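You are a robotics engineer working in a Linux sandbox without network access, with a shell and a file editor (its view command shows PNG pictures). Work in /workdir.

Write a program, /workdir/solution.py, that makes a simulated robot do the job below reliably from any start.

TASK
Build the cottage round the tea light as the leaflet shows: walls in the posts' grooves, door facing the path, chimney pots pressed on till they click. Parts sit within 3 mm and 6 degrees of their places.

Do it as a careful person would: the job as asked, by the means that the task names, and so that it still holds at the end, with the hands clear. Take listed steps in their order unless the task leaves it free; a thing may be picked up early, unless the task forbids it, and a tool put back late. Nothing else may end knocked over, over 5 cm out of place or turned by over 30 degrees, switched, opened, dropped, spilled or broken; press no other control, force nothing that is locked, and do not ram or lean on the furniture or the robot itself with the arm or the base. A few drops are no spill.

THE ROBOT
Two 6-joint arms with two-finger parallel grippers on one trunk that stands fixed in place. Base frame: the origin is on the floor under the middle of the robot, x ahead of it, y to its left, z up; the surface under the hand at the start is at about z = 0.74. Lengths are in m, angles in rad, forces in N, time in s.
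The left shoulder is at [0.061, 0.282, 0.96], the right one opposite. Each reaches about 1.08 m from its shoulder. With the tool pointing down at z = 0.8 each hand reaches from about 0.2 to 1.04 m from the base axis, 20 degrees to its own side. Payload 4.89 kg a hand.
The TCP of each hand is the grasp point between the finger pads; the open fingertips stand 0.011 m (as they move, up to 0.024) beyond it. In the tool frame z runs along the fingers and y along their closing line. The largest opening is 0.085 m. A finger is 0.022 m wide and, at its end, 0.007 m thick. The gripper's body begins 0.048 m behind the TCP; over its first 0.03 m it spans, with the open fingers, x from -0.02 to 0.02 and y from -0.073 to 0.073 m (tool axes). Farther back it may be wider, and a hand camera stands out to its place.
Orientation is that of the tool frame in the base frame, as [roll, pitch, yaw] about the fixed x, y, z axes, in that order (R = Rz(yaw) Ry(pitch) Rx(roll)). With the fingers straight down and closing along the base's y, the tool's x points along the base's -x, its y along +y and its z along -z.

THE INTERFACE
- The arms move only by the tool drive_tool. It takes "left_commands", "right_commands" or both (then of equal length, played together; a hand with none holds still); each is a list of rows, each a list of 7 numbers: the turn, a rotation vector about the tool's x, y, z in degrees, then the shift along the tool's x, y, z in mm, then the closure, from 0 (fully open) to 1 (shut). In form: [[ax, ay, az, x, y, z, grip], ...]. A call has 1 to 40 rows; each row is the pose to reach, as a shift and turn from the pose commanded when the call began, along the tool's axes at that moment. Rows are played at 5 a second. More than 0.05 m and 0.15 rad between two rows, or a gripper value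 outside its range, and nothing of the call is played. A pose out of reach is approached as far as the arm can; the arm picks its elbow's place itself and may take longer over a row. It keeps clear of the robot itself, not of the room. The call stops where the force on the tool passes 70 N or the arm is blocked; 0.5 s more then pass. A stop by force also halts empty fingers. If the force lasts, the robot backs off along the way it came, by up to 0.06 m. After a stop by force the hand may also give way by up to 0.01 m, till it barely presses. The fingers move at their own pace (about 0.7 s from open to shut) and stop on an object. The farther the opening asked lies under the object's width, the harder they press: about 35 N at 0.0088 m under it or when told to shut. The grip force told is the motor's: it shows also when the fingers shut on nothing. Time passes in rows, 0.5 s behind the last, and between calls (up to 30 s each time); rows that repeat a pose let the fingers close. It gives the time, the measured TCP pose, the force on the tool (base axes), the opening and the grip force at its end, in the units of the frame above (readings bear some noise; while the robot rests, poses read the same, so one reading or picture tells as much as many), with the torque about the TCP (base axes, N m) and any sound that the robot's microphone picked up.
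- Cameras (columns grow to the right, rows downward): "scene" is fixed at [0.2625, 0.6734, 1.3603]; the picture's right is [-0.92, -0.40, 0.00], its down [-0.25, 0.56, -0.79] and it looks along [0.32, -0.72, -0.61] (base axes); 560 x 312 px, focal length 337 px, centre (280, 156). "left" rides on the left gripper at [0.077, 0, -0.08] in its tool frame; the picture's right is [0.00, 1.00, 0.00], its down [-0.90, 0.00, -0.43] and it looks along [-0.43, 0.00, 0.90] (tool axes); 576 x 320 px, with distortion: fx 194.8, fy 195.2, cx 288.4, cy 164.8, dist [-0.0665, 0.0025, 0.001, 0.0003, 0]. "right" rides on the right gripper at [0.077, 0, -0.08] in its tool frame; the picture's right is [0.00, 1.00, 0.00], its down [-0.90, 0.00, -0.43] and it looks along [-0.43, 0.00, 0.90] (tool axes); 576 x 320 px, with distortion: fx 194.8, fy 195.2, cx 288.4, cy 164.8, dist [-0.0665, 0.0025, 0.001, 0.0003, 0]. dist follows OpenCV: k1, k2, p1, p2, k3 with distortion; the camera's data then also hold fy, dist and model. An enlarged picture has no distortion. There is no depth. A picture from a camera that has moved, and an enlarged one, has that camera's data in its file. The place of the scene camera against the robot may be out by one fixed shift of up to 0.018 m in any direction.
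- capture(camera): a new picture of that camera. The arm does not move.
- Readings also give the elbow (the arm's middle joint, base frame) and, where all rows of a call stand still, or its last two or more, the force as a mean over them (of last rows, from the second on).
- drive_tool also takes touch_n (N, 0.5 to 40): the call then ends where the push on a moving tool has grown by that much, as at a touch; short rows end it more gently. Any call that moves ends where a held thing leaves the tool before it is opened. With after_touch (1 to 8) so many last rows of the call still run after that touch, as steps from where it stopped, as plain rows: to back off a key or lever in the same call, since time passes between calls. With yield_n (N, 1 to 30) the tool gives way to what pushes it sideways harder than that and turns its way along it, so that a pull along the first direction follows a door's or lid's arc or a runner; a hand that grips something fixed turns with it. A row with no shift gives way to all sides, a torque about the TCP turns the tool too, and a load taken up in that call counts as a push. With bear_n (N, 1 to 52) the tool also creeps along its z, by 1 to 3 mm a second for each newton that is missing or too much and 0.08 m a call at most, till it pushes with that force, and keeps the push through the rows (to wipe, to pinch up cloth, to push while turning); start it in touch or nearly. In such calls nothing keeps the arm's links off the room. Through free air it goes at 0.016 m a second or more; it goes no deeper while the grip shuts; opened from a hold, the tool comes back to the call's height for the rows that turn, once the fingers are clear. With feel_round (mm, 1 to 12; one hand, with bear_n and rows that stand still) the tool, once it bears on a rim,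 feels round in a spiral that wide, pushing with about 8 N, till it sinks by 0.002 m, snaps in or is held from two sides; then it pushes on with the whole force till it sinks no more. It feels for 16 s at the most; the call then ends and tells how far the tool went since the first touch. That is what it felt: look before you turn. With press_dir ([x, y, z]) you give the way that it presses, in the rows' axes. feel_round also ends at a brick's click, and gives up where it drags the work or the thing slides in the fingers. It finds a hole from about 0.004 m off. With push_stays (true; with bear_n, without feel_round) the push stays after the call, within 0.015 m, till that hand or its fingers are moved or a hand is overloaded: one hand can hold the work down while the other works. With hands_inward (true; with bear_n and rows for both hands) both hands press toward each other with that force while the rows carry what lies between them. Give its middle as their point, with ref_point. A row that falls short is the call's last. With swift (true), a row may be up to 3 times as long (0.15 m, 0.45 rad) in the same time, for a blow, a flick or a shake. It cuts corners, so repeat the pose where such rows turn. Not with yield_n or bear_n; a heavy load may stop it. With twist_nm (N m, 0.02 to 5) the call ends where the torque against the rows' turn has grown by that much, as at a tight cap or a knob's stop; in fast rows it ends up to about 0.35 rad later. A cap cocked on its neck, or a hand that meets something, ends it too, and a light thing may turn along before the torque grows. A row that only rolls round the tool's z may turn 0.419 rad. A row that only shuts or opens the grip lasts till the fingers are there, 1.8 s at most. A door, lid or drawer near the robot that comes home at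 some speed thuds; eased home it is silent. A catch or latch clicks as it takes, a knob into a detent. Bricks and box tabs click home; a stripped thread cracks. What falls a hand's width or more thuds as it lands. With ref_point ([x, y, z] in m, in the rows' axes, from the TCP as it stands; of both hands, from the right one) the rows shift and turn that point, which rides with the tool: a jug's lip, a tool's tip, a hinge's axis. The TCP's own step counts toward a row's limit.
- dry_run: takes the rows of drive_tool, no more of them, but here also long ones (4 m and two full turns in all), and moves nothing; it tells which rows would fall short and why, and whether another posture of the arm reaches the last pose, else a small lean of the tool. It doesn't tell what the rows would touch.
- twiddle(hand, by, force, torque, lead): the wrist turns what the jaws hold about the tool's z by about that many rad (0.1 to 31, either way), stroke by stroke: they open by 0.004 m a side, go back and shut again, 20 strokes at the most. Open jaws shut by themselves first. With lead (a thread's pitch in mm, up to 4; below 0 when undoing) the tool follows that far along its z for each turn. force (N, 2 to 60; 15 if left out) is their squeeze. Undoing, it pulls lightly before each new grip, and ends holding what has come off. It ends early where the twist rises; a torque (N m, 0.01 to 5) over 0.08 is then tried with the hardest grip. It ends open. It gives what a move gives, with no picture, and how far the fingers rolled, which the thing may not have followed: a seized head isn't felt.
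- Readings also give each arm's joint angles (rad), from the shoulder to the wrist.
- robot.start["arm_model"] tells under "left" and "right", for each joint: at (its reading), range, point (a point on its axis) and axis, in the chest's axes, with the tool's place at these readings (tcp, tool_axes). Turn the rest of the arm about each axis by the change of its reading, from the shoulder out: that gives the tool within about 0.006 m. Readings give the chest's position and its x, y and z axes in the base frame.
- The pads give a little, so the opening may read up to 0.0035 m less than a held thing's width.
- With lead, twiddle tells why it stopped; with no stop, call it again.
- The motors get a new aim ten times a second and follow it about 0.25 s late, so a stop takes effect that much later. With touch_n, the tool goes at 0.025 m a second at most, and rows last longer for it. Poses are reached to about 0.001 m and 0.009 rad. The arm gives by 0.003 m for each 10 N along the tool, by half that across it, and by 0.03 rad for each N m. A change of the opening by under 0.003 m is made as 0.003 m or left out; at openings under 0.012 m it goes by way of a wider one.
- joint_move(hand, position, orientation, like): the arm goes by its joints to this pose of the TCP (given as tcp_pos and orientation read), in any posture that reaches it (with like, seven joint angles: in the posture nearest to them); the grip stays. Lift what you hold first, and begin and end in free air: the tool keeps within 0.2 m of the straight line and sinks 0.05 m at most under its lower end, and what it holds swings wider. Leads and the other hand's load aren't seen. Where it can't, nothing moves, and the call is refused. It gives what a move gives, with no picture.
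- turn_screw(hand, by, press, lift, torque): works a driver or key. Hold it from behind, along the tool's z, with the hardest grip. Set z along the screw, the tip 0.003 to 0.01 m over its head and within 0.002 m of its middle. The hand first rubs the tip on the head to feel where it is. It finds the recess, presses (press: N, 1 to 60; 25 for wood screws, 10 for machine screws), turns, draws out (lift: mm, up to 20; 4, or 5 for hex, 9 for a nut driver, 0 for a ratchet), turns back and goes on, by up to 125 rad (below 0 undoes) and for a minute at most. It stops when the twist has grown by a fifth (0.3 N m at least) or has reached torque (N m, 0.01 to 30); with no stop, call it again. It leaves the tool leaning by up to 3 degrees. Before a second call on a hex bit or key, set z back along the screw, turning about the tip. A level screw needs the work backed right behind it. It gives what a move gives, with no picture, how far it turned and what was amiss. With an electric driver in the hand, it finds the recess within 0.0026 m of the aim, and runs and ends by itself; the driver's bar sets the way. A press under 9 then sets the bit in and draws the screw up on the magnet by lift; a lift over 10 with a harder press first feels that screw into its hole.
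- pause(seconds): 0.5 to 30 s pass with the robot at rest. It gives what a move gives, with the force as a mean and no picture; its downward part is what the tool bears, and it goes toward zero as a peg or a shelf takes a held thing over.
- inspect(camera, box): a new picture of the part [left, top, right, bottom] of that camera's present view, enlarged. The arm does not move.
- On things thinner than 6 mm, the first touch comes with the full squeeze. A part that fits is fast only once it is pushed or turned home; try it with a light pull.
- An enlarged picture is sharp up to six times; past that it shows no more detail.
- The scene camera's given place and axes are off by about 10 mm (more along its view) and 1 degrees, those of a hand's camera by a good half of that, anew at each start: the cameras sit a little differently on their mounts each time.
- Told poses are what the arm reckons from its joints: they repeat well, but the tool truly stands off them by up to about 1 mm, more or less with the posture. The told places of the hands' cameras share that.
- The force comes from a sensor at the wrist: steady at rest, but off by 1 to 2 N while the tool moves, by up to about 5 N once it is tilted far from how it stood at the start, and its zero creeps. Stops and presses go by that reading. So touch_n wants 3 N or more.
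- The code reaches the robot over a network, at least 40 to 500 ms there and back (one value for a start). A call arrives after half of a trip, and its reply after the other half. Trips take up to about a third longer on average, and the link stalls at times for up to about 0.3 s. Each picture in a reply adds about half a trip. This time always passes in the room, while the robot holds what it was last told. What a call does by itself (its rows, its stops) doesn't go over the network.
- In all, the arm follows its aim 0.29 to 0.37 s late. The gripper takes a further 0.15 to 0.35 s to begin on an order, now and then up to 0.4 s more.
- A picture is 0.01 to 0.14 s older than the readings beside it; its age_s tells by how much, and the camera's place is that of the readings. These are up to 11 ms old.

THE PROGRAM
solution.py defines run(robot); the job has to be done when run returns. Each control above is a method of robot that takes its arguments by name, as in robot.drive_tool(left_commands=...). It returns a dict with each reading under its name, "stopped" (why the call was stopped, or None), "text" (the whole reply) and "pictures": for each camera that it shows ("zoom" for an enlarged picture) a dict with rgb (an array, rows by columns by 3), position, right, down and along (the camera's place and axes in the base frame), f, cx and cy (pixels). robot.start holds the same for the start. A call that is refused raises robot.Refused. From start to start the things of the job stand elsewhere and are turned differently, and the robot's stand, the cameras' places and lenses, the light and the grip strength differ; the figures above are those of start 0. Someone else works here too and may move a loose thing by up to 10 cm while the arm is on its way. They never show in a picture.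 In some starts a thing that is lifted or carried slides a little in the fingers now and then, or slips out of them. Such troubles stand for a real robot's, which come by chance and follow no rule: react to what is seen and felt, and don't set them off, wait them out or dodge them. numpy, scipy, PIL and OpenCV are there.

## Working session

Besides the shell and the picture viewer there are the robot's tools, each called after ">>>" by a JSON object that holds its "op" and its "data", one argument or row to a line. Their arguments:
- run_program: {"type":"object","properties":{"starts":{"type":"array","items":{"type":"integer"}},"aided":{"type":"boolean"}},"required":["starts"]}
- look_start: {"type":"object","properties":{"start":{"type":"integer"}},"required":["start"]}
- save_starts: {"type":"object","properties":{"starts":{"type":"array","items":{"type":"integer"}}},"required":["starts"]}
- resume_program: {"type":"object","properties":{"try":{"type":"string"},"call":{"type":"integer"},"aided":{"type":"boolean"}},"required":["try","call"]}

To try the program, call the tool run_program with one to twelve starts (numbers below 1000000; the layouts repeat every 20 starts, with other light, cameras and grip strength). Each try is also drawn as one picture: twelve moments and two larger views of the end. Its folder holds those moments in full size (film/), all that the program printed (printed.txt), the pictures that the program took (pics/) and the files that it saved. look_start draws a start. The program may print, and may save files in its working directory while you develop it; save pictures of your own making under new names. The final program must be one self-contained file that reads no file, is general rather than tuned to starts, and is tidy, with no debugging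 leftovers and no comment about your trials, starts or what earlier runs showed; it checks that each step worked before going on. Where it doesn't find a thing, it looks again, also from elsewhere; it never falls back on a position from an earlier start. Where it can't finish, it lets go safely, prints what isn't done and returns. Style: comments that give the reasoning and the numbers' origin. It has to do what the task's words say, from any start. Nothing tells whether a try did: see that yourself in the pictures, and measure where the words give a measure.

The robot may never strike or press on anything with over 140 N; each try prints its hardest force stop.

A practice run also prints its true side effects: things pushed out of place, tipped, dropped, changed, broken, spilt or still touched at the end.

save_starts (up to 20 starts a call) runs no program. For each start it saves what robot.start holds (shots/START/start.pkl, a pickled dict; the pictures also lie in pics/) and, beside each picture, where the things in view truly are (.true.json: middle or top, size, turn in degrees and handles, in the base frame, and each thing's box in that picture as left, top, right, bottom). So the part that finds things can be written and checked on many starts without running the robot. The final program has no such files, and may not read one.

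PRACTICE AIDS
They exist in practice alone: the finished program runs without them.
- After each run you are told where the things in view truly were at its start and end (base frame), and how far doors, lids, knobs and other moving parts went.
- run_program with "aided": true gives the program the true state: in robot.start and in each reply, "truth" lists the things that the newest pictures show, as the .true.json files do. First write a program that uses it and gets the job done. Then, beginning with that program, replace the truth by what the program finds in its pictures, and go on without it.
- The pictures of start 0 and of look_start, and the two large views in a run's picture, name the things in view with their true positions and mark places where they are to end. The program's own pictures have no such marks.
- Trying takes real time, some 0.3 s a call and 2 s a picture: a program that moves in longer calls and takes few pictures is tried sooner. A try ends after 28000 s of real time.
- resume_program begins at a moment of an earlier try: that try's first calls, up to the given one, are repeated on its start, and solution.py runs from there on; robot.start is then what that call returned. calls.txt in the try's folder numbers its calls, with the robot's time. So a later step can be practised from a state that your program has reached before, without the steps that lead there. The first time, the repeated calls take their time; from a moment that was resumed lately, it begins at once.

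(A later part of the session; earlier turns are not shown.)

```bash
cd /workdir && cat src/e_parts.py src/f_room.py
```

```text
# ---------------------------------------------------------------- kinds of parts

class Kind:
    """What is known of a kind of part.

    colour: least and greatest hue and least strength of its paint; painted: the solids with it.
    spins: turns about its z that leave it the same; twins: turns that leave much the same outline.
    ups: its directions that can point up when it rests on level ground.
    holds: the ways to grip it. entry: how deep it slides into its place (mm).
    """

    def __init__(self, name, shape, colour, painted, spins, twins, ups, holds, entry):
        self.name, self.shape, self.colour, self.spins, self.twins = name, shape, colour, spins, twins
        self.ups, self.holds, self.entry = np.array(ups, float), holds, entry * MM
        self.round = len(spins) > 4
        paint = Shape(shape.solids[painted])
        self.paint_middle, self.paint_radius = paint.middle, paint.radius
        self.paint = paint.corners[ConvexHull(paint.corners).vertices] - paint.middle



# Pitches of the hand about the closing line. At 14, 27 and 45 degrees a vertical push runs
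# evenly over the motors' 1 mm steps.
PITCHES = [0, 180] + [s * a for a in (14, 26.5, 37, 45, 53, 63.5, 76, 90, 116.5, 135) for s in (1, -1)]


def grips(high, yaws, width, bites):
    """Holds round a point on the part's axis, as (tool's pose in the part's frame, width, fee).

    bites tell how far the fingertips reach past that point; the deepest is the best.
    """
    return [(shift(z=high * MM) @ turn("z", yaw) @ turn("y", pitch) @ DOWN
             @ shift(z=bite * MM - finger_tip(width * MM)), width * MM, 0.2 * (bites[0] - bite))
            for yaw, pitch, bite in itertools.product(yaws, PITCHES, bites)]


def edge_grips(high, across, width):
    """Holds for a wall that has fallen: from either face, with the pads on two opposite edges.

    On flat ground the pads' lowest corner can reach just past the middle of its thickness.
    """
    holds = []
    for face, yaw, pitch, depth in itertools.product((90, -90), (0, 180), PITCHES, (6, 0.6)):
        if abs(pitch) < 70:
            hand = turn("y", pitch) @ DOWN
            corner = lowest_point(hand, width * MM)
            holds.append((shift(z=high * MM) @ turn("x", face) @ turn("z", yaw + across)
                          @ pose(at=-corner - UP * depth * MM) @ hand, width * MM, 3.5 - 0.3 * depth))
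    return holds


def wall_kind(name, shape, length):
    holds = (grips(64, (0, 180), 4, (12, 8)) + edge_grips(67, 90, length)
             + edge_grips(WALL_HIGH / 2, 90, length) + edge_grips(WALL_HIGH / 2, 0, WALL_HIGH))
    return Kind(name, shape, (10, 100, 0.07), WHOLE, [0, 180], [turn("y", a) for a in (90, 180, 270)],
                [(0, 1, 0), (0, -1, 0), UP], holds, POST_HIGH)


ALL_ROUND, SQUARE = range(0, 360, 15), range(0, 360, 90)
WHOLE = slice(None)
OVER = turn("x", 180)
# The tea light's white is the table's, so it is told by its flame.
TEA_LIGHT = Kind("tea light", LIGHT, (57, 100, 0.4), slice(1, None), ALL_ROUND, [OVER], [UP, (1, 0, 0)],
                 grips(14, [0], 37, (5.5, 3.5, 1.5, -0.5, -2.5)), 6)
CORNER_POST = Kind("post", POST, (30, 64, 0.3), slice(0, 4), [0],
                   [flip @ turn("z", a) for flip in (np.eye(4), OVER) for a in SQUARE],
                   [(1, 0, 0), (0, 1, 0), (-1, 0, 0), (0, -1, 0), UP],
                   grips(63, SQUARE, 18, (14, 10, 6, 3, 0)) + grips(40, SQUARE, 18, (7, 3, 0)), 11)
WALLS = PLAIN_WALL, WINDOW_WALL, DOOR_WALL = (
    wall_kind("plain wall", PLAIN, 82), wall_kind("window wall", WINDOW, 66), wall_kind("door wall", DOOR, 82))
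COTTAGE_ROOF = Kind("roof", ROOF, (5, 33, 0.55), slice(1, 3), [0, 180], [turn("z", 90)], [UP],
                    grips(51, (0, 180), 14, (7, 5, 3, 0)), 6)
CHIMNEY_POT = Kind("chimney pot", POT, (25, 56, 0.33), WHOLE, ALL_ROUND, [OVER], [UP, (1, 0, 0), -UP],
                   grips(11, [0], 18, (8, 6, 4, 2, 0)), 11)
FIR_TREE = Kind("fir tree", TREE, (125, 170, 0.4), slice(2, None), ALL_ROUND, [OVER],
                [UP, (0.956, 0, -0.292)], grips(15, [0], 28, (9, 6, 3, 0)), 10)


class Part:
    """One part of the kit. Its pose is None while it is lost or in a hand."""

    def __init__(self, kind, t=None):
        self.kind, self.pose = kind, t
        self.last = None  # the point where it was last known to be
        self.likely = []  # poses that it may have fallen into: the one it came from, and its seat
        self.shoves = []  # the directions in which it has been pushed
        self.seated = False


# ---------------------------------------------------------------- telling a part's pose from pictures

def tilt(t):
    return angle_between(t[:3, 2], UP)


def ground(point):
    """Height of the base, board or table under a point."""
    x, y = np.abs(point[:2]) / MM
    return MM * (0 if x < 92 and y < 72 else BOARD_Z if x < 155 and y < 380 else TABLE_Z)


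def patches(view, kind, known, point):
    """(patches of a kind's paint that no known thing explains, the pixels that those things hide).

    The patches must be of a size that such a part can have near point.
    """
    hidden = view.outline([thing for thing in known if thing[0] is not PLATE], 1.5 * MM) | view.hands()
    size = kind.paint_radius * view.scale(point)
    hue, strength = view.colour
    mask = (kind.colour[0] < hue) & (hue < kind.colour[1]) & (strength > kind.colour[2])
    if kind in WALLS:
        # The path and the table are as pale as a wall. Full light bleaches it; then it is brighter
        # than the grey board, whose own bright stretches are wide and have no plank lines.
        hidden |= view.outline([(PATH, HERE)]) | ~view.outline([(BOARD, HERE)])
        red = view.smooth[..., 0]
        mask |= red > 1.17 * np.median(np.r_[red[~hidden & (strength < kind.colour[2])], 255])
        even = ndimage.gaussian_gradient_magnitude(np.log(red + 10), 1) < 0.015
        for stretch in blobs(even, 2.5 * size ** 2):
            mask &= ~ndimage.binary_dilation(stretch, iterations=2)
    mask &= ~hidden
    if size > 15:
        mask = ndimage.binary_opening(mask, iterations=1 + (size > 60))
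    # A part that lies across a known thing shows on both sides of it.
    joined = mask | hidden & (ndimage.distance_transform_edt(~mask) < 0.35 * size)
    found = [ndimage.binary_fill_holes(m & mask) for m in blobs(joined, 4)]
    found = [m for m in found if m.sum() >= max(4, 0.12 * size ** 2)
             and np.ptp(np.argwhere(m), axis=0).max() < 3.2 * size + 2]
    return sorted(found, key=np.sum, reverse=True), hidden


def meeting_point(views, pixels):
    """The point nearest to the sight lines through the pixels."""
    across = [np.eye(3) - np.outer(*[v.ray(p)] * 2) for v, p in zip(views, pixels)]
    return np.linalg.solve(sum(across), sum(a @ v.camera[:3, 3] for a, v in zip(across, views)))


@functools.cache
def orientations(is_round):
    """Rotations some 12 degrees apart; a round part needs none about its own axis."""
    k = np.arange(300)
    z = 1 - k / 149.5
    axes = np.c_[np.sqrt(1 - z * z) * np.cos(2.39996 * k), np.sqrt(1 - z * z) * np.sin(2.39996 * k), z]
    return np.array([rot_onto(UP, axis) @ turn("z", a)[:3, :3] for axis in axes
                     for a in ([0] if is_round else range(0, 180, 12))])


def outline_poses(kind, views, masks, hiddens):
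    """The poses, well apart, whose outlines match the masks best; the first is an upright one.

    Outlines are compared by how far they reach in twelve directions. A part may reach past its
    mask where something hides it.
    """
    middle = meeting_point(views, [centroid(m) for m in masks])
    rots = orientations(kind.round)
    spokes = np.einsum("nij,pj->npi", rots, kind.paint)
    middles = np.tile(middle, (len(rots), 1))
    rose = np.array([[np.cos(a), np.sin(a)] for a in np.arange(12) * np.pi / 6])
    borders = []
    for mask, hidden in zip(masks, hiddens):
        pixels = np.argwhere(mask)[:, ::-1]
        u, v = pixels[(pixels @ rose.T).argmax(0)].T
        cut = ndimage.binary_dilation(hidden, iterations=3, border_value=1)[v, u]
        borders.append(((pixels @ rose.T).max(0), cut))
    for _ in range(3):
        normal, pull, cost = 1e-3 * np.eye(3), np.zeros_like(middles), np.zeros(len(rots))
        for view, (border, cut) in zip(views, borders):
            short = (border - (view.project(spokes + middles[:, None]) @ rose.T).max(1)) / view.scale(middle)
            short = np.where(cut & (short < 0), 0.2 * short, short)
            ways = rose @ view.camera[:3, :2].T
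            normal, pull, cost = normal + ways.T @ ways, pull + short @ ways, cost + np.abs(short).mean(1)
        middles += pull @ np.linalg.inv(normal)
    order = np.argsort(cost)
    picked = [next(i for i in order if rots[i, 2, 2] > 0.9999)]
    for i in order:
        if len(picked) < 5 and all(np.trace(rots[i].T @ rots[j]) < 2.9 for j in picked):  # 18 degrees
            picked.append(i)
    return [pose(rots[i], middles[i] - rots[i] @ kind.paint_middle) for i in picked]


def merit(result):
    """Edges found count for a pose and edges missing count against it."""
    return result.count * (result.support - 0.55)


def levelled(kind, t):
    """A round part that leans or lies, turned about its axis so that its x rises most steeply."""
    if kind.round and 2 < tilt(t) < 178:
        return t @ turn("z", np.degrees(np.arctan2(t[2, 1], t[2, 0])))
    return t


def on_ground(kind, t):
    """The nearest pose in which the part rests on level ground."""
    t = levelled(kind, t)
    up = max(kind.ups @ t[:3, :3].T, key=lambda direction: direction[2])
    t = nudged(t, np.r_[0, 0, 0, vector_of(rot_onto(up, UP))], carry(t, kind.shape.middle))
    return lifted(t, ground(carry(t, kind.shape.middle)) - carry(t, kind.shape.corners)[:, 2].min())


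def level_axes(t, shape):
    return pose(at=carry(t, shape.middle))


def patch_at(view, kind, known, point):
    """(the patch of a kind's paint at that point or None, the pixels that known things hide)."""
    found, hidden = patches(view, kind, known, point)
    off = [np.linalg.norm(centroid(m) - view.project(point)) / view.scale(point) for m in found]
    return found[np.argmin(off)] if min(off, default=1) < kind.paint_radius + 35 * MM else None, hidden


def read_pose(kind, views, point, known, guesses=()):
    """Fits of a part of that kind near point, the best first, from guesses and from its outlines."""
    sightings = [(view, *patch_at(view, kind, known, point)) for view in views]
    sightings = [sighting for sighting in sightings if sighting[1] is not None]
    guesses = list(guesses) + (outline_poses(kind, *zip(*sightings)) if len(sightings) > 1 else [])
    if not guesses:
        return []
    about_paint = pose(at=kind.paint_middle)
    slack = 1.0 + 0.03 * kind.paint_radius / MM

    def polished(t):
        return fit_pose(views, kind.shape, t, [0.7, 0.7, 0.7, 2, 2, 0 if kind.round else 2], known, give=0.4)

    def refined(t):
        return polished(fit_pose(views, kind.shape, t, [slack] * 3 + [8, 8, 0 if kind.round else 8], known,
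                                 axes=t @ about_paint).pose)

    def grounded(t):
        """Resting on the ground leaves three unknowns of six, so the search can be a wider one."""
        t = on_ground(kind, t)
        return polished(fit_pose(views, kind.shape, t, [2 * slack, 2 * slack, 0.3, 0, 0, 8], known,
                                 axes=level_axes(t, kind.shape)).pose)

    fits = [way(t) for t in guesses for way in (refined, grounded)]
    best = max(fits, key=merit).pose
    fits += [refined(best @ about_paint @ twin @ inverse(about_paint)) for twin in kind.twins]
    return sorted(fits + [refined(best), grounded(best)], key=merit, reverse=True)


def settled(kind, views, result, known):
    """The fit made to rest exactly on the ground, if that suits the pictures as well."""
    t = on_ground(kind, result.pose)
    other = fit_pose(views, kind.shape, t, [1, 1, 0.5, 0, 0, 2], known, level_axes(t, kind.shape), give=0.4)
    return other if other.support > result.support - 0.06 else result


# ---------------------------------------------------------------- the room: what is where, and ways through it

LOW = [(PLATE, HERE), (HOLDERS, HERE)]
FIXED = LOW + [(LEAFLET, HERE), (NEIGHBOURS, HERE)]
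HOUSE = np.array([HOUSE_X, 0, POST_HIGH]) * MM
HEADROOM = 0.085  # over the tallest loose part, wherever it may have got to
ROW, TURN_ROW = 0.04, 7.5  # m and degrees a row in free air; the robot allows 0.05 and 8.6


def view_pose(arm, point, yaw, lean, distance, pitch=None):
    """The tool pose from which the camera sees point from so far, looking along yaw.

    The sight line leans by lean from the vertical. The fingers fill the picture from 34 degrees
    off the tool's axis, so for a flatter sight line the tool is pitched too.
    """
    pitch = min(0, 30 - lean) if pitch is None else pitch
    t = turn("z", yaw) @ turn("y", pitch) @ DOWN
    eye = point + distance * (turn("z", yaw) @ turn("y", -lean))[:3, 2]
    return arm.within_reach(pose(t[:3, :3], eye - t[:3, :3] @ arm.mount[:3, 3]), point)


def vantage(arm):
    """Where an idle arm waits: clear of the other, with a slanting view of the cottage."""
    return view_pose(arm, HOUSE, -55 * arm.sign, 55, 0.43)


class Room:
    """The parts, the fixed things and both arms; moves the arms without touching any of them."""

    def __init__(self, robot):
        self.robot = robot
        self.left, self.right = self.arms = Arm(robot, "left"), Arm(robot, "right")
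        self.left.twin, self.right.twin = self.right, self.left
        self.parts = []

    def things(self, *but):
        """Everything above the table that is known, as (shape, pose)."""
        return FIXED + [(part.kind.shape, part.pose) for part in self.parts
                        if part.pose is not None and part not in but]

    def nearest_arm(self, point):
        return min(self.arms, key=lambda arm: np.linalg.norm((arm.frame @ arm.shoulder)[:3, 3] - point))

    def leeway(self, arm, t, gap, things, enough, load=None, rival=None, table=True):
        """The least room, up to enough, round the arm with its hand at t; -1 if out of reach.

        load is the (shape, pose in the tool frame) that it carries, rival the other hand's pose.
        """
        def body(of, at):
            posture = of.posture(at)
            hand = carry(at, [(0, 0, -0.03), (0, 0, -0.1), (0, 0, -0.17), (0.05, 0, -0.1)])
            return posture and (posture[2], np.vstack([posture[2], hand]))

        mine, theirs = body(arm, t), body(arm.twin, arm.twin.tool if rival is None else rival)
        if not mine:
            return -1.0
        if theirs:
            enough = min(enough, np.linalg.norm(mine[1][:, None] - theirs[1], axis=2).min() - 2.2 * LINK_RADIUS)
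        things = [(TABLE, HERE)] * table + things
        for shape, at in things:
            links = carry(inverse(at), mine[0])
            if np.linalg.norm(links - shape.middle, axis=1).min() < shape.radius + LINK_RADIUS + enough:
                enough = min(enough, *(solid.distance(links).min() - LINK_RADIUS for solid in shape.solids))
        if load:
            enough = load[0].clearance(t @ load[1], things, enough)
        return hand_shape(gap).clearance(t, things, enough)

    def in_open(self, arm, t, margin, rival=None):
        """Whether the hand at t has that margin all round. An empty one also keeps high up."""
        if not arm.held and carry(t, hand_shape(arm.gap, True).corners)[:, 2].min() < HEADROOM:
            return False
        return self.leeway(arm, t, arm.gap, self.things(), margin, arm.load, rival) >= margin

    def route(self, arm, goal, margin):
        """The rows of the shortest way to goal that keeps the margin; None if there is none.

        Both ends may lie in tight places, which are left and entered straight from above or from
        the shoulder's side. In between the way leads over stops in the open. A leg is checked
        only once it lies on the shortest way.
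        """
        things, stops, needs = self.things(), [arm.aim, goal], {}
        if not arm.posture(goal):
            return None

        def clear(t, needed):
            return self.leeway(arm, t, arm.gap, things, needed, arm.load) >= needed

        for end, t in enumerate(stops[:2]):
            tight = min(self.leeway(arm, t, arm.gap, things, margin, arm.load) - 1 * MM, 5 * MM)
            if end and tight < -4 * MM:
                return None
            back = unit(((arm.frame @ arm.shoulder)[:3, 3] - t[:3, 3]) * (1, 1, 0))
            for height in (0.015, 0.03, 0.05, 0.075, 0.1, 0.135, 0.18, 0.24):
                up = lifted(t, height)
                rungs = [up, pose(at=back * height) @ up]
                if not arm.posture(up):
                    rungs.append(arm.within_reach(up, up[:3, 3]))
                for rung in rungs:
                    if rung is not None and self.in_open(arm, rung, margin):
                        needs[end, len(stops)] = needs[len(stops), end] = tight
                        stops.append(rung)
        stops.append(vantage(arm))
        opens = [i for i, t in enumerate(stops) if self.in_open(arm, t, margin)]
        needs.update({leg: margin for leg in itertools.permutations(opens, 2) if leg not in needs})

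        lengths = np.zeros((len(stops), len(stops)))
        for i, j in needs:
            step = inverse(stops[i]) @ stops[j]
            lengths[i, j] = (0.03 + np.linalg.norm(step[:3, 3])
                             + 0.08 * np.arccos(np.clip((np.trace(step) - 2) / 2, -1, 1)))

        @functools.cache
        def rows(i, j):
            a, b = stops[i], stops[j]
            for extra_turn in (0, 360 * np.sign(wrapped(heading(a @ DOWN) - heading(b @ DOWN)))):
                if all(clear(t, needs[i, j]) for t in blend(a, b, extra_turn, 0.012, 5)):
                    # The arm follows a third of a second late, so a corner's row is repeated.
                    return blend(a, b, extra_turn, ROW, TURN_ROW) + [b]
            return None

        while True:
            before = dijkstra(lengths, indices=0, return_predecessors=True)[1]
            if before[1] < 0:
                return None
            way = [1]
            while way[0]:
                way.insert(0, before[way[0]])
            blocked = next((leg for leg in zip(way, way[1:]) if rows(*leg) is None), None)
            if blocked is None:
                return [t for leg in zip(way, way[1:]) for t in rows(*leg)]
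            lengths[blocked] = 0

    def travel(self, arm, goal):
        """Takes the hand to goal, once the other one is out of the way."""
        self.rest(arm.twin)
        self.go(arm, goal)

    def go(self, arm, goal):
        path = goal is not None and (self.route(arm, goal, 14 * MM) or self.route(arm, goal, 7 * MM))
        if not path:
            raise Trouble(f"no clear way for the {arm.side} hand")
        stopped = arm.drive(path)
        if stopped:
            raise Trouble(f"the {arm.side} hand was stopped: {stopped}")

    def waiting(self, arm):
        return np.allclose(arm.aim, vantage(arm), atol=0.01)

    def rest(self, arm):
        if not self.waiting(arm):
            self.go(arm, vantage(arm))
            if arm.closure > 0 and not arm.held:
                arm.set_gap(WIDEST)  # else the fingers stand in the camera's way

    def observe(self, arm, points, lean, distance, earlier=(), but=(), margin=8 * MM):
        """A picture of the points from the handiest free side, well apart from earlier views."""
        points = np.atleast_2d(points)
        middle, things = points.mean(0), self.things(*but)
        options = []
        for yaw, farther in itertools.product(range(-180, 180, 30), (0, 0.05, 0.12)):
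            t = view_pose(arm, middle, yaw, lean, distance + farther)
            if t is None:
                continue
            eye = carry(t, arm.mount[:3, 3])
            alike = [angle_between(eye - middle, view.camera[:3, 3] - middle) for view in earlier]
            hidden = np.zeros(len(points), bool)
            for shape, at in things:
                hidden |= shape.hides(carry(inverse(at), points), carry(inverse(at), eye), -1 * MM)
            cost = (np.linalg.norm(vector_of(inverse(arm.aim) @ t)) + abs(arm.posture(t)[1]) / 150
                    + 12 * hidden.mean() + 20 * farther + sum(max(0, 50 - a) / 5 for a in alike))
            options.append((cost, t))
        for _, t in sorted(options, key=lambda option: option[0]):
            if self.in_open(arm, t, 20 * MM, vantage(arm.twin)):
                self.travel(arm, t)
                return arm.look(points, margin)
        raise Trouble(f"the {arm.side} camera finds no place to look from")
```

```bash
cd /workdir && cat src/g_search.py src/h_grasp.py
```

```text
# ---------------------------------------------------------------- finding the base and the parts

SURE = 0.6  # share of a part's edges that a true fit finds; false ones stay under a half


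def find_base(room):
    """Looks for the base from above, then has each arm take its own measure of it."""
    table_z = 0.74  # given; the pictures then correct it
    arm, base = room.right, None

    def overhead(arm, x, y):
        high = lifted(arm.aim, max(0.0, table_z + 0.38 - arm.aim[2, 3]))
        goal = shift(x, y, table_z + 0.38) @ DOWN
        arm.drive(blend(arm.aim, high, 0, ROW, TURN_ROW) + blend(high, goal, 0, ROW, TURN_ROW) + [goal])

    overhead(room.left, 0.45, 0.45)
    for x, y in ((0.62, -0.12), (0.5, -0.05), (0.72, -0.1), (0.55, -0.35), (0.6, 0.12)):
        overhead(arm, x, y)
        base = spot_base(arm.look([(x, y, table_z)], margin=1.0), table_z)
        if base is not None:
            break
    else:
        raise Trouble("the cottage's base is nowhere to be seen")
    room.left.frame = room.right.frame = inverse(base)

    # Four views with the hand turned and pitched differently pin down the camera's mount.
    whole = BASE.corners
    for arm in (room.left, room.right):
        views = []
        for extra in (0, 20, -20):
            for yaw, lean, pitch in ((0, 42, -25), (70 * arm.sign, 15, 0), (0, 15, 20), (-80 * arm.sign, 15, 0)):
                room.travel(arm, view_pose(arm, np.zeros(3), yaw + extra, lean, 0.26, pitch))
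                views.append(arm.look(whole, 25 * MM))
            try:
                calibrate(views)
                break
            except Trouble as trouble:
                if extra < 0:
                    raise trouble
                views = []
        if arm is room.left:
            room.right.frame = room.left.frame
            find_walls(room, arm)
    find_posts(room, room.right)


def corners_of(shape, poses):
    return np.vstack([carry(t, shape.corners) for t in poses])


def find_posts(room, arm):
    """Reads from the grooves in their tops how the posts in the rack are turned."""
    places = [pose(at=np.array(p) * MM) for p in RACK]
    others = [(POST, t) for t in places]
    for pair in (places[:2], places[2:]):
        tops = [carry(t, (0, 0, POST_HIGH * MM)) for t in pair]
        view = room.observe(arm, tops, 8, 0.17, margin=30 * MM)
        for t in pair:
            near = room.things() + [other for other in others if other[1] is not t]
            fits = [fit_pose([view], POST, t @ turn("z", yaw), [1, 1, 0.5, 0, 0, 2], near)
                    for yaw in (0, 90, 180, 270)]
            best = max(fits, key=merit)
            note("post", best.pose, [round(merit(f)) for f in fits], best.support)
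            room.parts.append(Part(CORNER_POST, best.pose if best.support > SURE else None))


def find_walls(room, arm):
    """Tells the walls in the slots apart by their length and by the door's or window's outline."""
    places = [pose(at=np.array(p) * MM) @ turn("z", 90) for p in SLOTS]
    found = []
    for pair in (places[:2], places[2:]):
        points = corners_of(PLAIN, pair)
        room.travel(arm, view_pose(arm, points.mean(0), 0, 32, 0.26))
        view = arm.look(points)
        for t in pair:
            near = FIXED + [(PLAIN, other) for other in places if other is not t]
            fits = {kind: fit_pose([view], kind.shape, t, [3, 0.7, 0.5, 1, 0, 1], near) for kind in WALLS}
            kind = max(WALLS, key=lambda k: merit(fits[k]))
            note("wall", kind.name, fits[kind].pose, [round(merit(f)) for f in fits.values()], fits[kind].support)
            if fits[kind].support > SURE:
                found.append(Part(kind, fits[kind].pose))
    for kind in (PLAIN_WALL, WINDOW_WALL, WINDOW_WALL, DOOR_WALL):
        part = next((p for p in found if p.kind is kind and p not in room.parts), None)
        room.parts.append(part or Part(kind))


def alike(kind, a, b):
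    """Whether two poses of a part are turned much the same, as far as one can tell."""
    flips = [np.eye(4), OVER] if kind in (PLAIN_WALL, WINDOW_WALL) else [np.eye(4)]
    return any(np.linalg.norm(vector_of(inverse(a) @ b @ flip @ turn("z", spin))) < 0.3
               for flip in flips for spin in kind.spins)


def supported(kind, t, known):
    """Whether a part can rest so: it touches something, and is not sunk into the table."""
    table = [(TABLE, HERE)]
    return (kind.shape.clearance(t, table, 0.0) > -2.5 * MM
            and kind.shape.clearance(t, table + known, 3 * MM) < 3 * MM)


def study(room, arm, part, point, guesses=()):
    """Looks closely at a point from two sides or more; True if the part is there."""
    kind = part.kind
    reach = kind.shape.radius + 12 * MM
    points = point + 0.5 * kind.paint_radius * np.vstack([np.eye(3)[:2], -np.eye(3)[:2]])
    known, views, guesses = room.things(part), [], list(guesses)
    for left, lean in reversed(list(enumerate((25, 45, 38, 38, 10)))):
        views.append(room.observe(arm, points, lean, 0.19 + 0.7 * reach, views, [part], reach))
        if len(views) == 1:
            continue
        fits = [f for f in read_pose(kind, views, point, known, guesses) if supported(kind, f.pose, known)]
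        if not fits or fits[0].support < 0.45:
            if len(views) > 2 or all(patch_at(view, kind, known, point)[0] is None for view in views):
                return False
            continue
        best = fits[0]
        rivals = [f for f in fits if not alike(kind, f.pose, best.pose)]
        lead = merit(best) - merit(rivals[0]) if rivals else np.inf
        note("study", kind.name, best.pose, best.support, round(merit(best)), lead)
        # The fewer views are left to take, the less is asked of the fit.
        if best.support > SURE + 0.04 * left and lead > min(4, 0.1 * merit(best)) * left:
            if part.last is not None:
                # A wall that looks the same either way up has toppled away from its foot.
                best = min((f for f in fits if f not in rivals and merit(f) > 0.8 * merit(best)),
                           key=lambda f: (np.linalg.norm(f.pose[:3, 3] - part.last) // 0.02, -merit(f)))
            part.pose = settled(kind, views, best, known).pose
            return True
        guesses = [best.pose]
    return False


def clues(room, view, part, middle):
    """The points where the part may be, to judge by one picture, each with guesses of its pose."""
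    kind, known = part.kind, room.things()
    # In a holder or in its seat the part's paint can't be told from what is round it.
    for t in part.likely:
        point = carry(t, kind.paint_middle)
        if view.inside(view.project(point), 20):
            seen = fit_pose([view], kind.shape, t, [2, 2, 1, 2, 2, 0 if kind.round else 3], known)
            if seen.support > SURE - 0.1:
                yield point, [seen.pose]
    for patch in patches(view, kind, known, middle)[0][:4]:
        point = view.at_height(centroid(patch), BOARD_Z * MM + min(kind.paint_middle[2], 0.025))
        whole = view.inside(np.argwhere(patch)[:, ::-1], 2).all() or kind.paint_radius > 0.04
        if whole and abs(point[1]) < 0.5 and -0.42 < point[0] < 0.2:
            yield point, []


# Patches of the table that the camera takes in one by one: middle (mm) and the yaw to look along.
STATIONS = [((-150, -270), 0), ((40, -270), 0), ((-150, 230), 0), ((40, 230), 0),
            ((-40, 0), 60), ((-40, 0), -60), ((-40, -330), -60), ((-40, -330), 60),
            ((-40, 300), 60), ((-40, 300), -60), ((-330, -250), 0), ((-330, 250), 0)]


def search(room, wanted):
    """Looks over the table till all the wanted parts are found, first where they were last."""
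    stations = [(np.array([*xy, BOARD_Z]) * MM, yaw, 12) for xy, yaw in STATIONS]
    near = wanted[0].last
    if near is not None:
        near = np.r_[near[:2], ground(near)]
        stations = ([(near, yaw, lean) for yaw, lean in ((0, 12), (75, 12), (-60, 40), (60, 40))]
                    + sorted(stations, key=lambda s: np.linalg.norm(s[0] - near)))
    for middle, yaw, lean in stations:
        nearest = room.nearest_arm(middle)
        t = view_pose(nearest, middle, yaw, lean, 0.38)
        if t is None or not room.in_open(nearest, t, 20 * MM, vantage(nearest.twin)):
            continue
        room.travel(nearest, t)
        view = nearest.look(middle, 0.165)
        for part in wanted:
            for point, guesses in clues(room, view, part, middle) if part.pose is None else ():
                try:
                    if study(room, room.nearest_arm(point), part, point, guesses):
                        break
                except Trouble as trouble:
                    print(f"{trouble}; looking elsewhere")
        if all(part.pose is not None for part in wanted):
            return True
    return False


# ---------------------------------------------------------------- choosing a grasp

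SNUG = 1.1 * MM  # least room for the fingertips over the ground and round the part
LET_GO = 10 * MM  # how much wider than the part the fingers open to leave it
HOVER = 11 * MM  # how far over its place a part is held to be lined up
RETREAT = 45 * MM
# Free places on the board (mm) where a part can be put down to be gripped anew.
SPOTS = [(x, y) for y in (-240, 280, -320, 330) for x in (-60, 10, -105, 80)]


class Grasp:
    """Which arm takes a part how.

    grip is the part's pose in the tool frame; start and seat are the part's poses, turned about
    its axis to suit that grip; short is how far over the seat the fingers have to let go.
    """

    def __init__(self, arm, grip, width, opening, start, seat, short, cost):
        self.arm, self.grip, self.width, self.opening = arm, grip, width, opening
        self.start, self.seat, self.short, self.cost = start, seat, short, cost


def way_up(t):
    """The steepest direction in which open fingers at t slide off what is between them."""
    return unit(UP - t[:3, 1] * t[2, 1])


def approach_height(kind, start, t, opening):
    """How far over t the fingertips are well clear of the part's top."""
    return (carry(start, kind.shape.corners)[:, 2].max() + 12 * MM
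            - carry(t, hand_shape(opening, True).corners)[:, 2].min())


def strain(arm, t):
    """How awkward the tool pose t is for the arm; None if it won't do at all."""
    posture = t[2, 2] < -0.34 and abs(t[2, 1]) < 0.75 and arm.posture(t)  # 70 and 49 degrees
    if not posture:
        return None
    return (angle_between(t[:3, 2], -UP) / 25) ** 2 + 0.6 * (posture[1] / 120) ** 2 + 12 * abs(t[2, 1])


def crowding(room, arm, kind, at, t, gaps, height, things):
    """How tight it is for the hand at t, and on its way up, beside the part at at.

    An arm that has to stretch counts as tight too. None if it is too tight.
    """
    rival, least = vantage(arm.twin), 8 * MM
    loose = [thing for thing in things if thing[0] not in (PLATE, HOLDERS)]
    stops = [(t, gaps[0])] + [(pose(at=way_up(t) * h) @ t, gaps[1])
                              for h in np.linspace(0, height, 2 + int(height / 0.02))]
    for here, gap in stops:
        if (room.leeway(arm, here, gap, LOW, SNUG, rival=rival) < SNUG
                or hand_shape(max(gap, gaps[0] + 4 * MM)).clearance(here, [(kind.shape, at)], SNUG) < SNUG):
            return None
        least = room.leeway(arm, here, gap, loose, least, rival=rival, table=False)
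        if least < 2 * MM:
            return None
    bend, roll, _ = arm.posture(stops[-1][0])
    if bend < 0.3 or abs(roll) > 162:
        return None
    return 4 * (1 - least / (8 * MM)) ** 2 + 8 * max(0, 0.6 - bend)


def choose_grasp(room, kind, start, seats, things, tried=()):
    """The easiest way to take a part at start and put it on one of the seats, or None.

    Grasps like those that were tried in vain count as less easy.
    """
    starts = [levelled(kind, start) @ turn("z", spin) for spin in kind.spins]
    ends = [seat @ turn("z", spin) for seat in seats for spin in kind.spins]
    swings = 3 - np.einsum("aij,bij->ab", np.array(starts)[:, :3, :3], np.array(ends)[:, :3, :3])

    def strains(arm, hand, poses):
        return [(i, cost) for i, t in enumerate(poses) if (cost := strain(arm, t @ hand)) is not None]

    ways, options = [], []
    for arm, (hand, width, fee) in itertools.product(room.arms, kind.holds):
        fee += arm is not room.nearest_arm(start[:3, 3])
        places = strains(arm, hand, ends)
        for i, a in strains(arm, hand, starts) if places else ():
            a += sum(1.5 for old in tried if old.arm is arm and np.allclose(
                (old.start @ inverse(old.grip))[:3, :3], (starts[i] @ hand)[:3, :3], atol=0.3))
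            options += [(fee + a + b + 0.2 * swings[i, j], len(ways), i, j) for j, b in places]
        ways.append((arm, hand, width))

    @functools.cache
    def at_pick(way, i):
        arm, hand, width = ways[way]
        t, found = starts[i] @ hand, []
        for extra, fee in ((22 * MM, 0.0), (11 * MM, 1.0), (6 * MM, 2.5)):
            opening = min(width + extra, WIDEST)
            cost = crowding(room, arm, kind, starts[i], t, (width, opening),
                            approach_height(kind, starts[i], t, opening), things)
            if cost is not None:
                found.append((cost + fee + 0.1 * max(0, width - 0.07) / MM, opening))
                if cost < 1:
                    break
        return min(found, default=None)

    @functools.cache
    def at_place(way, j):
        arm, hand, width = ways[way]
        # Fingers on a wall's edges can't follow it between the posts; it slides the rest alone.
        for short in (0.0, 0.022, 0.028, 0.034) if kind in WALLS else (0.0,):
            end = lifted(ends[j], short)
            cost = crowding(room, arm, kind, end, end @ hand, (width, min(width + LET_GO, WIDEST)),
                            max(RETREAT, kind.entry + HOVER - short), things)
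            if cost is not None and (cost < 1.5 or not short or short > 0.03):
                return cost + 40 * short, short
        return None

    best = None
    for cost, way, i, j in sorted(options):
        if best and cost >= best.cost:
            break
        if at_pick(way, i) and at_place(way, j):
            (tight, opening), (tighter, short) = at_pick(way, i), at_place(way, j)
            if not best or cost + tight + tighter < best.cost:
                arm, hand, width = ways[way]
                best = Grasp(arm, inverse(hand), width, opening, starts[i], ends[j], short,
                             cost + tight + tighter)
    return best


def free_spots(room, kind, things):
    """The places on the board that have most room round them and are easy to reach, best first."""
    ball = Shape([drum((kind.shape.radius / MM, 1), (kind.shape.radius / MM, 40))])
    spots = [np.array([*xy, BOARD_Z]) * MM for xy in SPOTS]
    rooms = [ball.clearance(pose(at=spot), things, 0.05) for spot in spots]
    return [spots[i] for i in np.argsort(-np.round(rooms, 3), kind="stable") if rooms[i] > 3 * MM]


def choose_staging(room, part, seats, later, tried=()):
    """A grasp that lays the part on a free spot, from where it can go on to a seat; or None.

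    later are the things that will stand round it by then.
    """
    kind, things, best = part.kind, room.things(part), None
    near = room.nearest_arm(part.pose[:3, 3])
    spots = sorted(free_spots(room, kind, things + later), key=lambda spot: room.nearest_arm(spot) is not near)
    for spot in spots[:4]:
        for up, yaw in itertools.product(kind.ups, range(0, 360, 90)):
            rest = turn("z", yaw) @ pose(rot_onto(up, UP))
            rest = on_ground(kind, pose(at=spot - carry(rest, kind.shape.middle)) @ rest)
            if yaw and kind.round and abs(up[2]) == 1:
                continue
            grasp = choose_grasp(room, kind, part.pose, [rest], things, tried)
            onward = grasp and (not best or grasp.cost < best.cost) and choose_grasp(room, kind, rest, seats, later)
            if onward:
                grasp.cost += onward.cost
                best = grasp if not best or grasp.cost < best.cost else best
        if best:
            break
    return best


SHOVE = 45 * MM


def choose_shove(room, part, tried):
    """(arm, tool pose to begin at, direction) to push a part into the open with shut fingers; or None.

    Directions that were tried count as less good.
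    """
    shape, things, fingers = part.kind.shape, room.things(part), hand_shape(0.0)
    loose = [thing for thing in things if thing[0] not in (PLATE, HOLDERS)]
    middle, corners = carry(part.pose, shape.middle), carry(part.pose, shape.corners)
    touching = min(0.0, shape.clearance(part.pose, things, 0.0)) - 1.5 * MM
    options = []
    for bearing in range(0, 360, 30):
        way = turn("z", bearing)[:3, 0]
        moved = [pose(at=way * SHOVE * k) @ part.pose for k in (0.25, 0.5, 0.75, 1)]
        if all(shape.clearance(t, things, 0.0) > touching for t in moved):
            gain = shape.clearance(moved[-1], loose, 0.06) + shape.clearance(moved[-1], LOW, 0.02)
            gain -= 0.03 * sum(way @ old > 0.7 for old in tried)
            for arm, yaw, pitch in itertools.product(room.arms, range(0, 360, 90), (0, 25, -25)):
                down = turn("z", bearing + yaw) @ turn("y", pitch) @ DOWN
                cost = strain(arm, pose(at=middle) @ down)
                if cost is not None:
                    options.append((cost - gain / (10 * MM), arm, down, way))

    for _, arm, down, way in sorted(options, key=lambda option: option[0]):
        def room_at(t):
            rival = vantage(arm.twin)
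            return (room.leeway(arm, t, 0.0, LOW, SNUG, rival=rival) >= SNUG
                    and room.leeway(arm, t, 0.0, loose, 3 * MM, rival=rival, table=False) >= 3 * MM)

        for z in np.arange(corners[:, 2].min() + 2 * MM, corners[:, 2].max() - 1.5 * MM, 4 * MM):
            t = pose(at=np.r_[middle[:2], z] - lowest_point(down, 0.0)) @ down
            if fingers.clearance(t, [(shape, part.pose)], 0.0) > -2 * MM:
                break
            while fingers.clearance(t, [(shape, part.pose)], 3 * MM) < 3 * MM:
                t = pose(at=-way * 2 * MM) @ t
            stops = [pose(at=way * SHOVE * k + UP * h) @ t for k in (0, 1, 0.33, 0.67) for h in (0, 0.025, 0.05)]
            if all(map(room_at, stops)) and fingers.clearance(lifted(t, 0.02), [(shape, part.pose)], SNUG) >= SNUG:
                return arm, t, way
    return None
```

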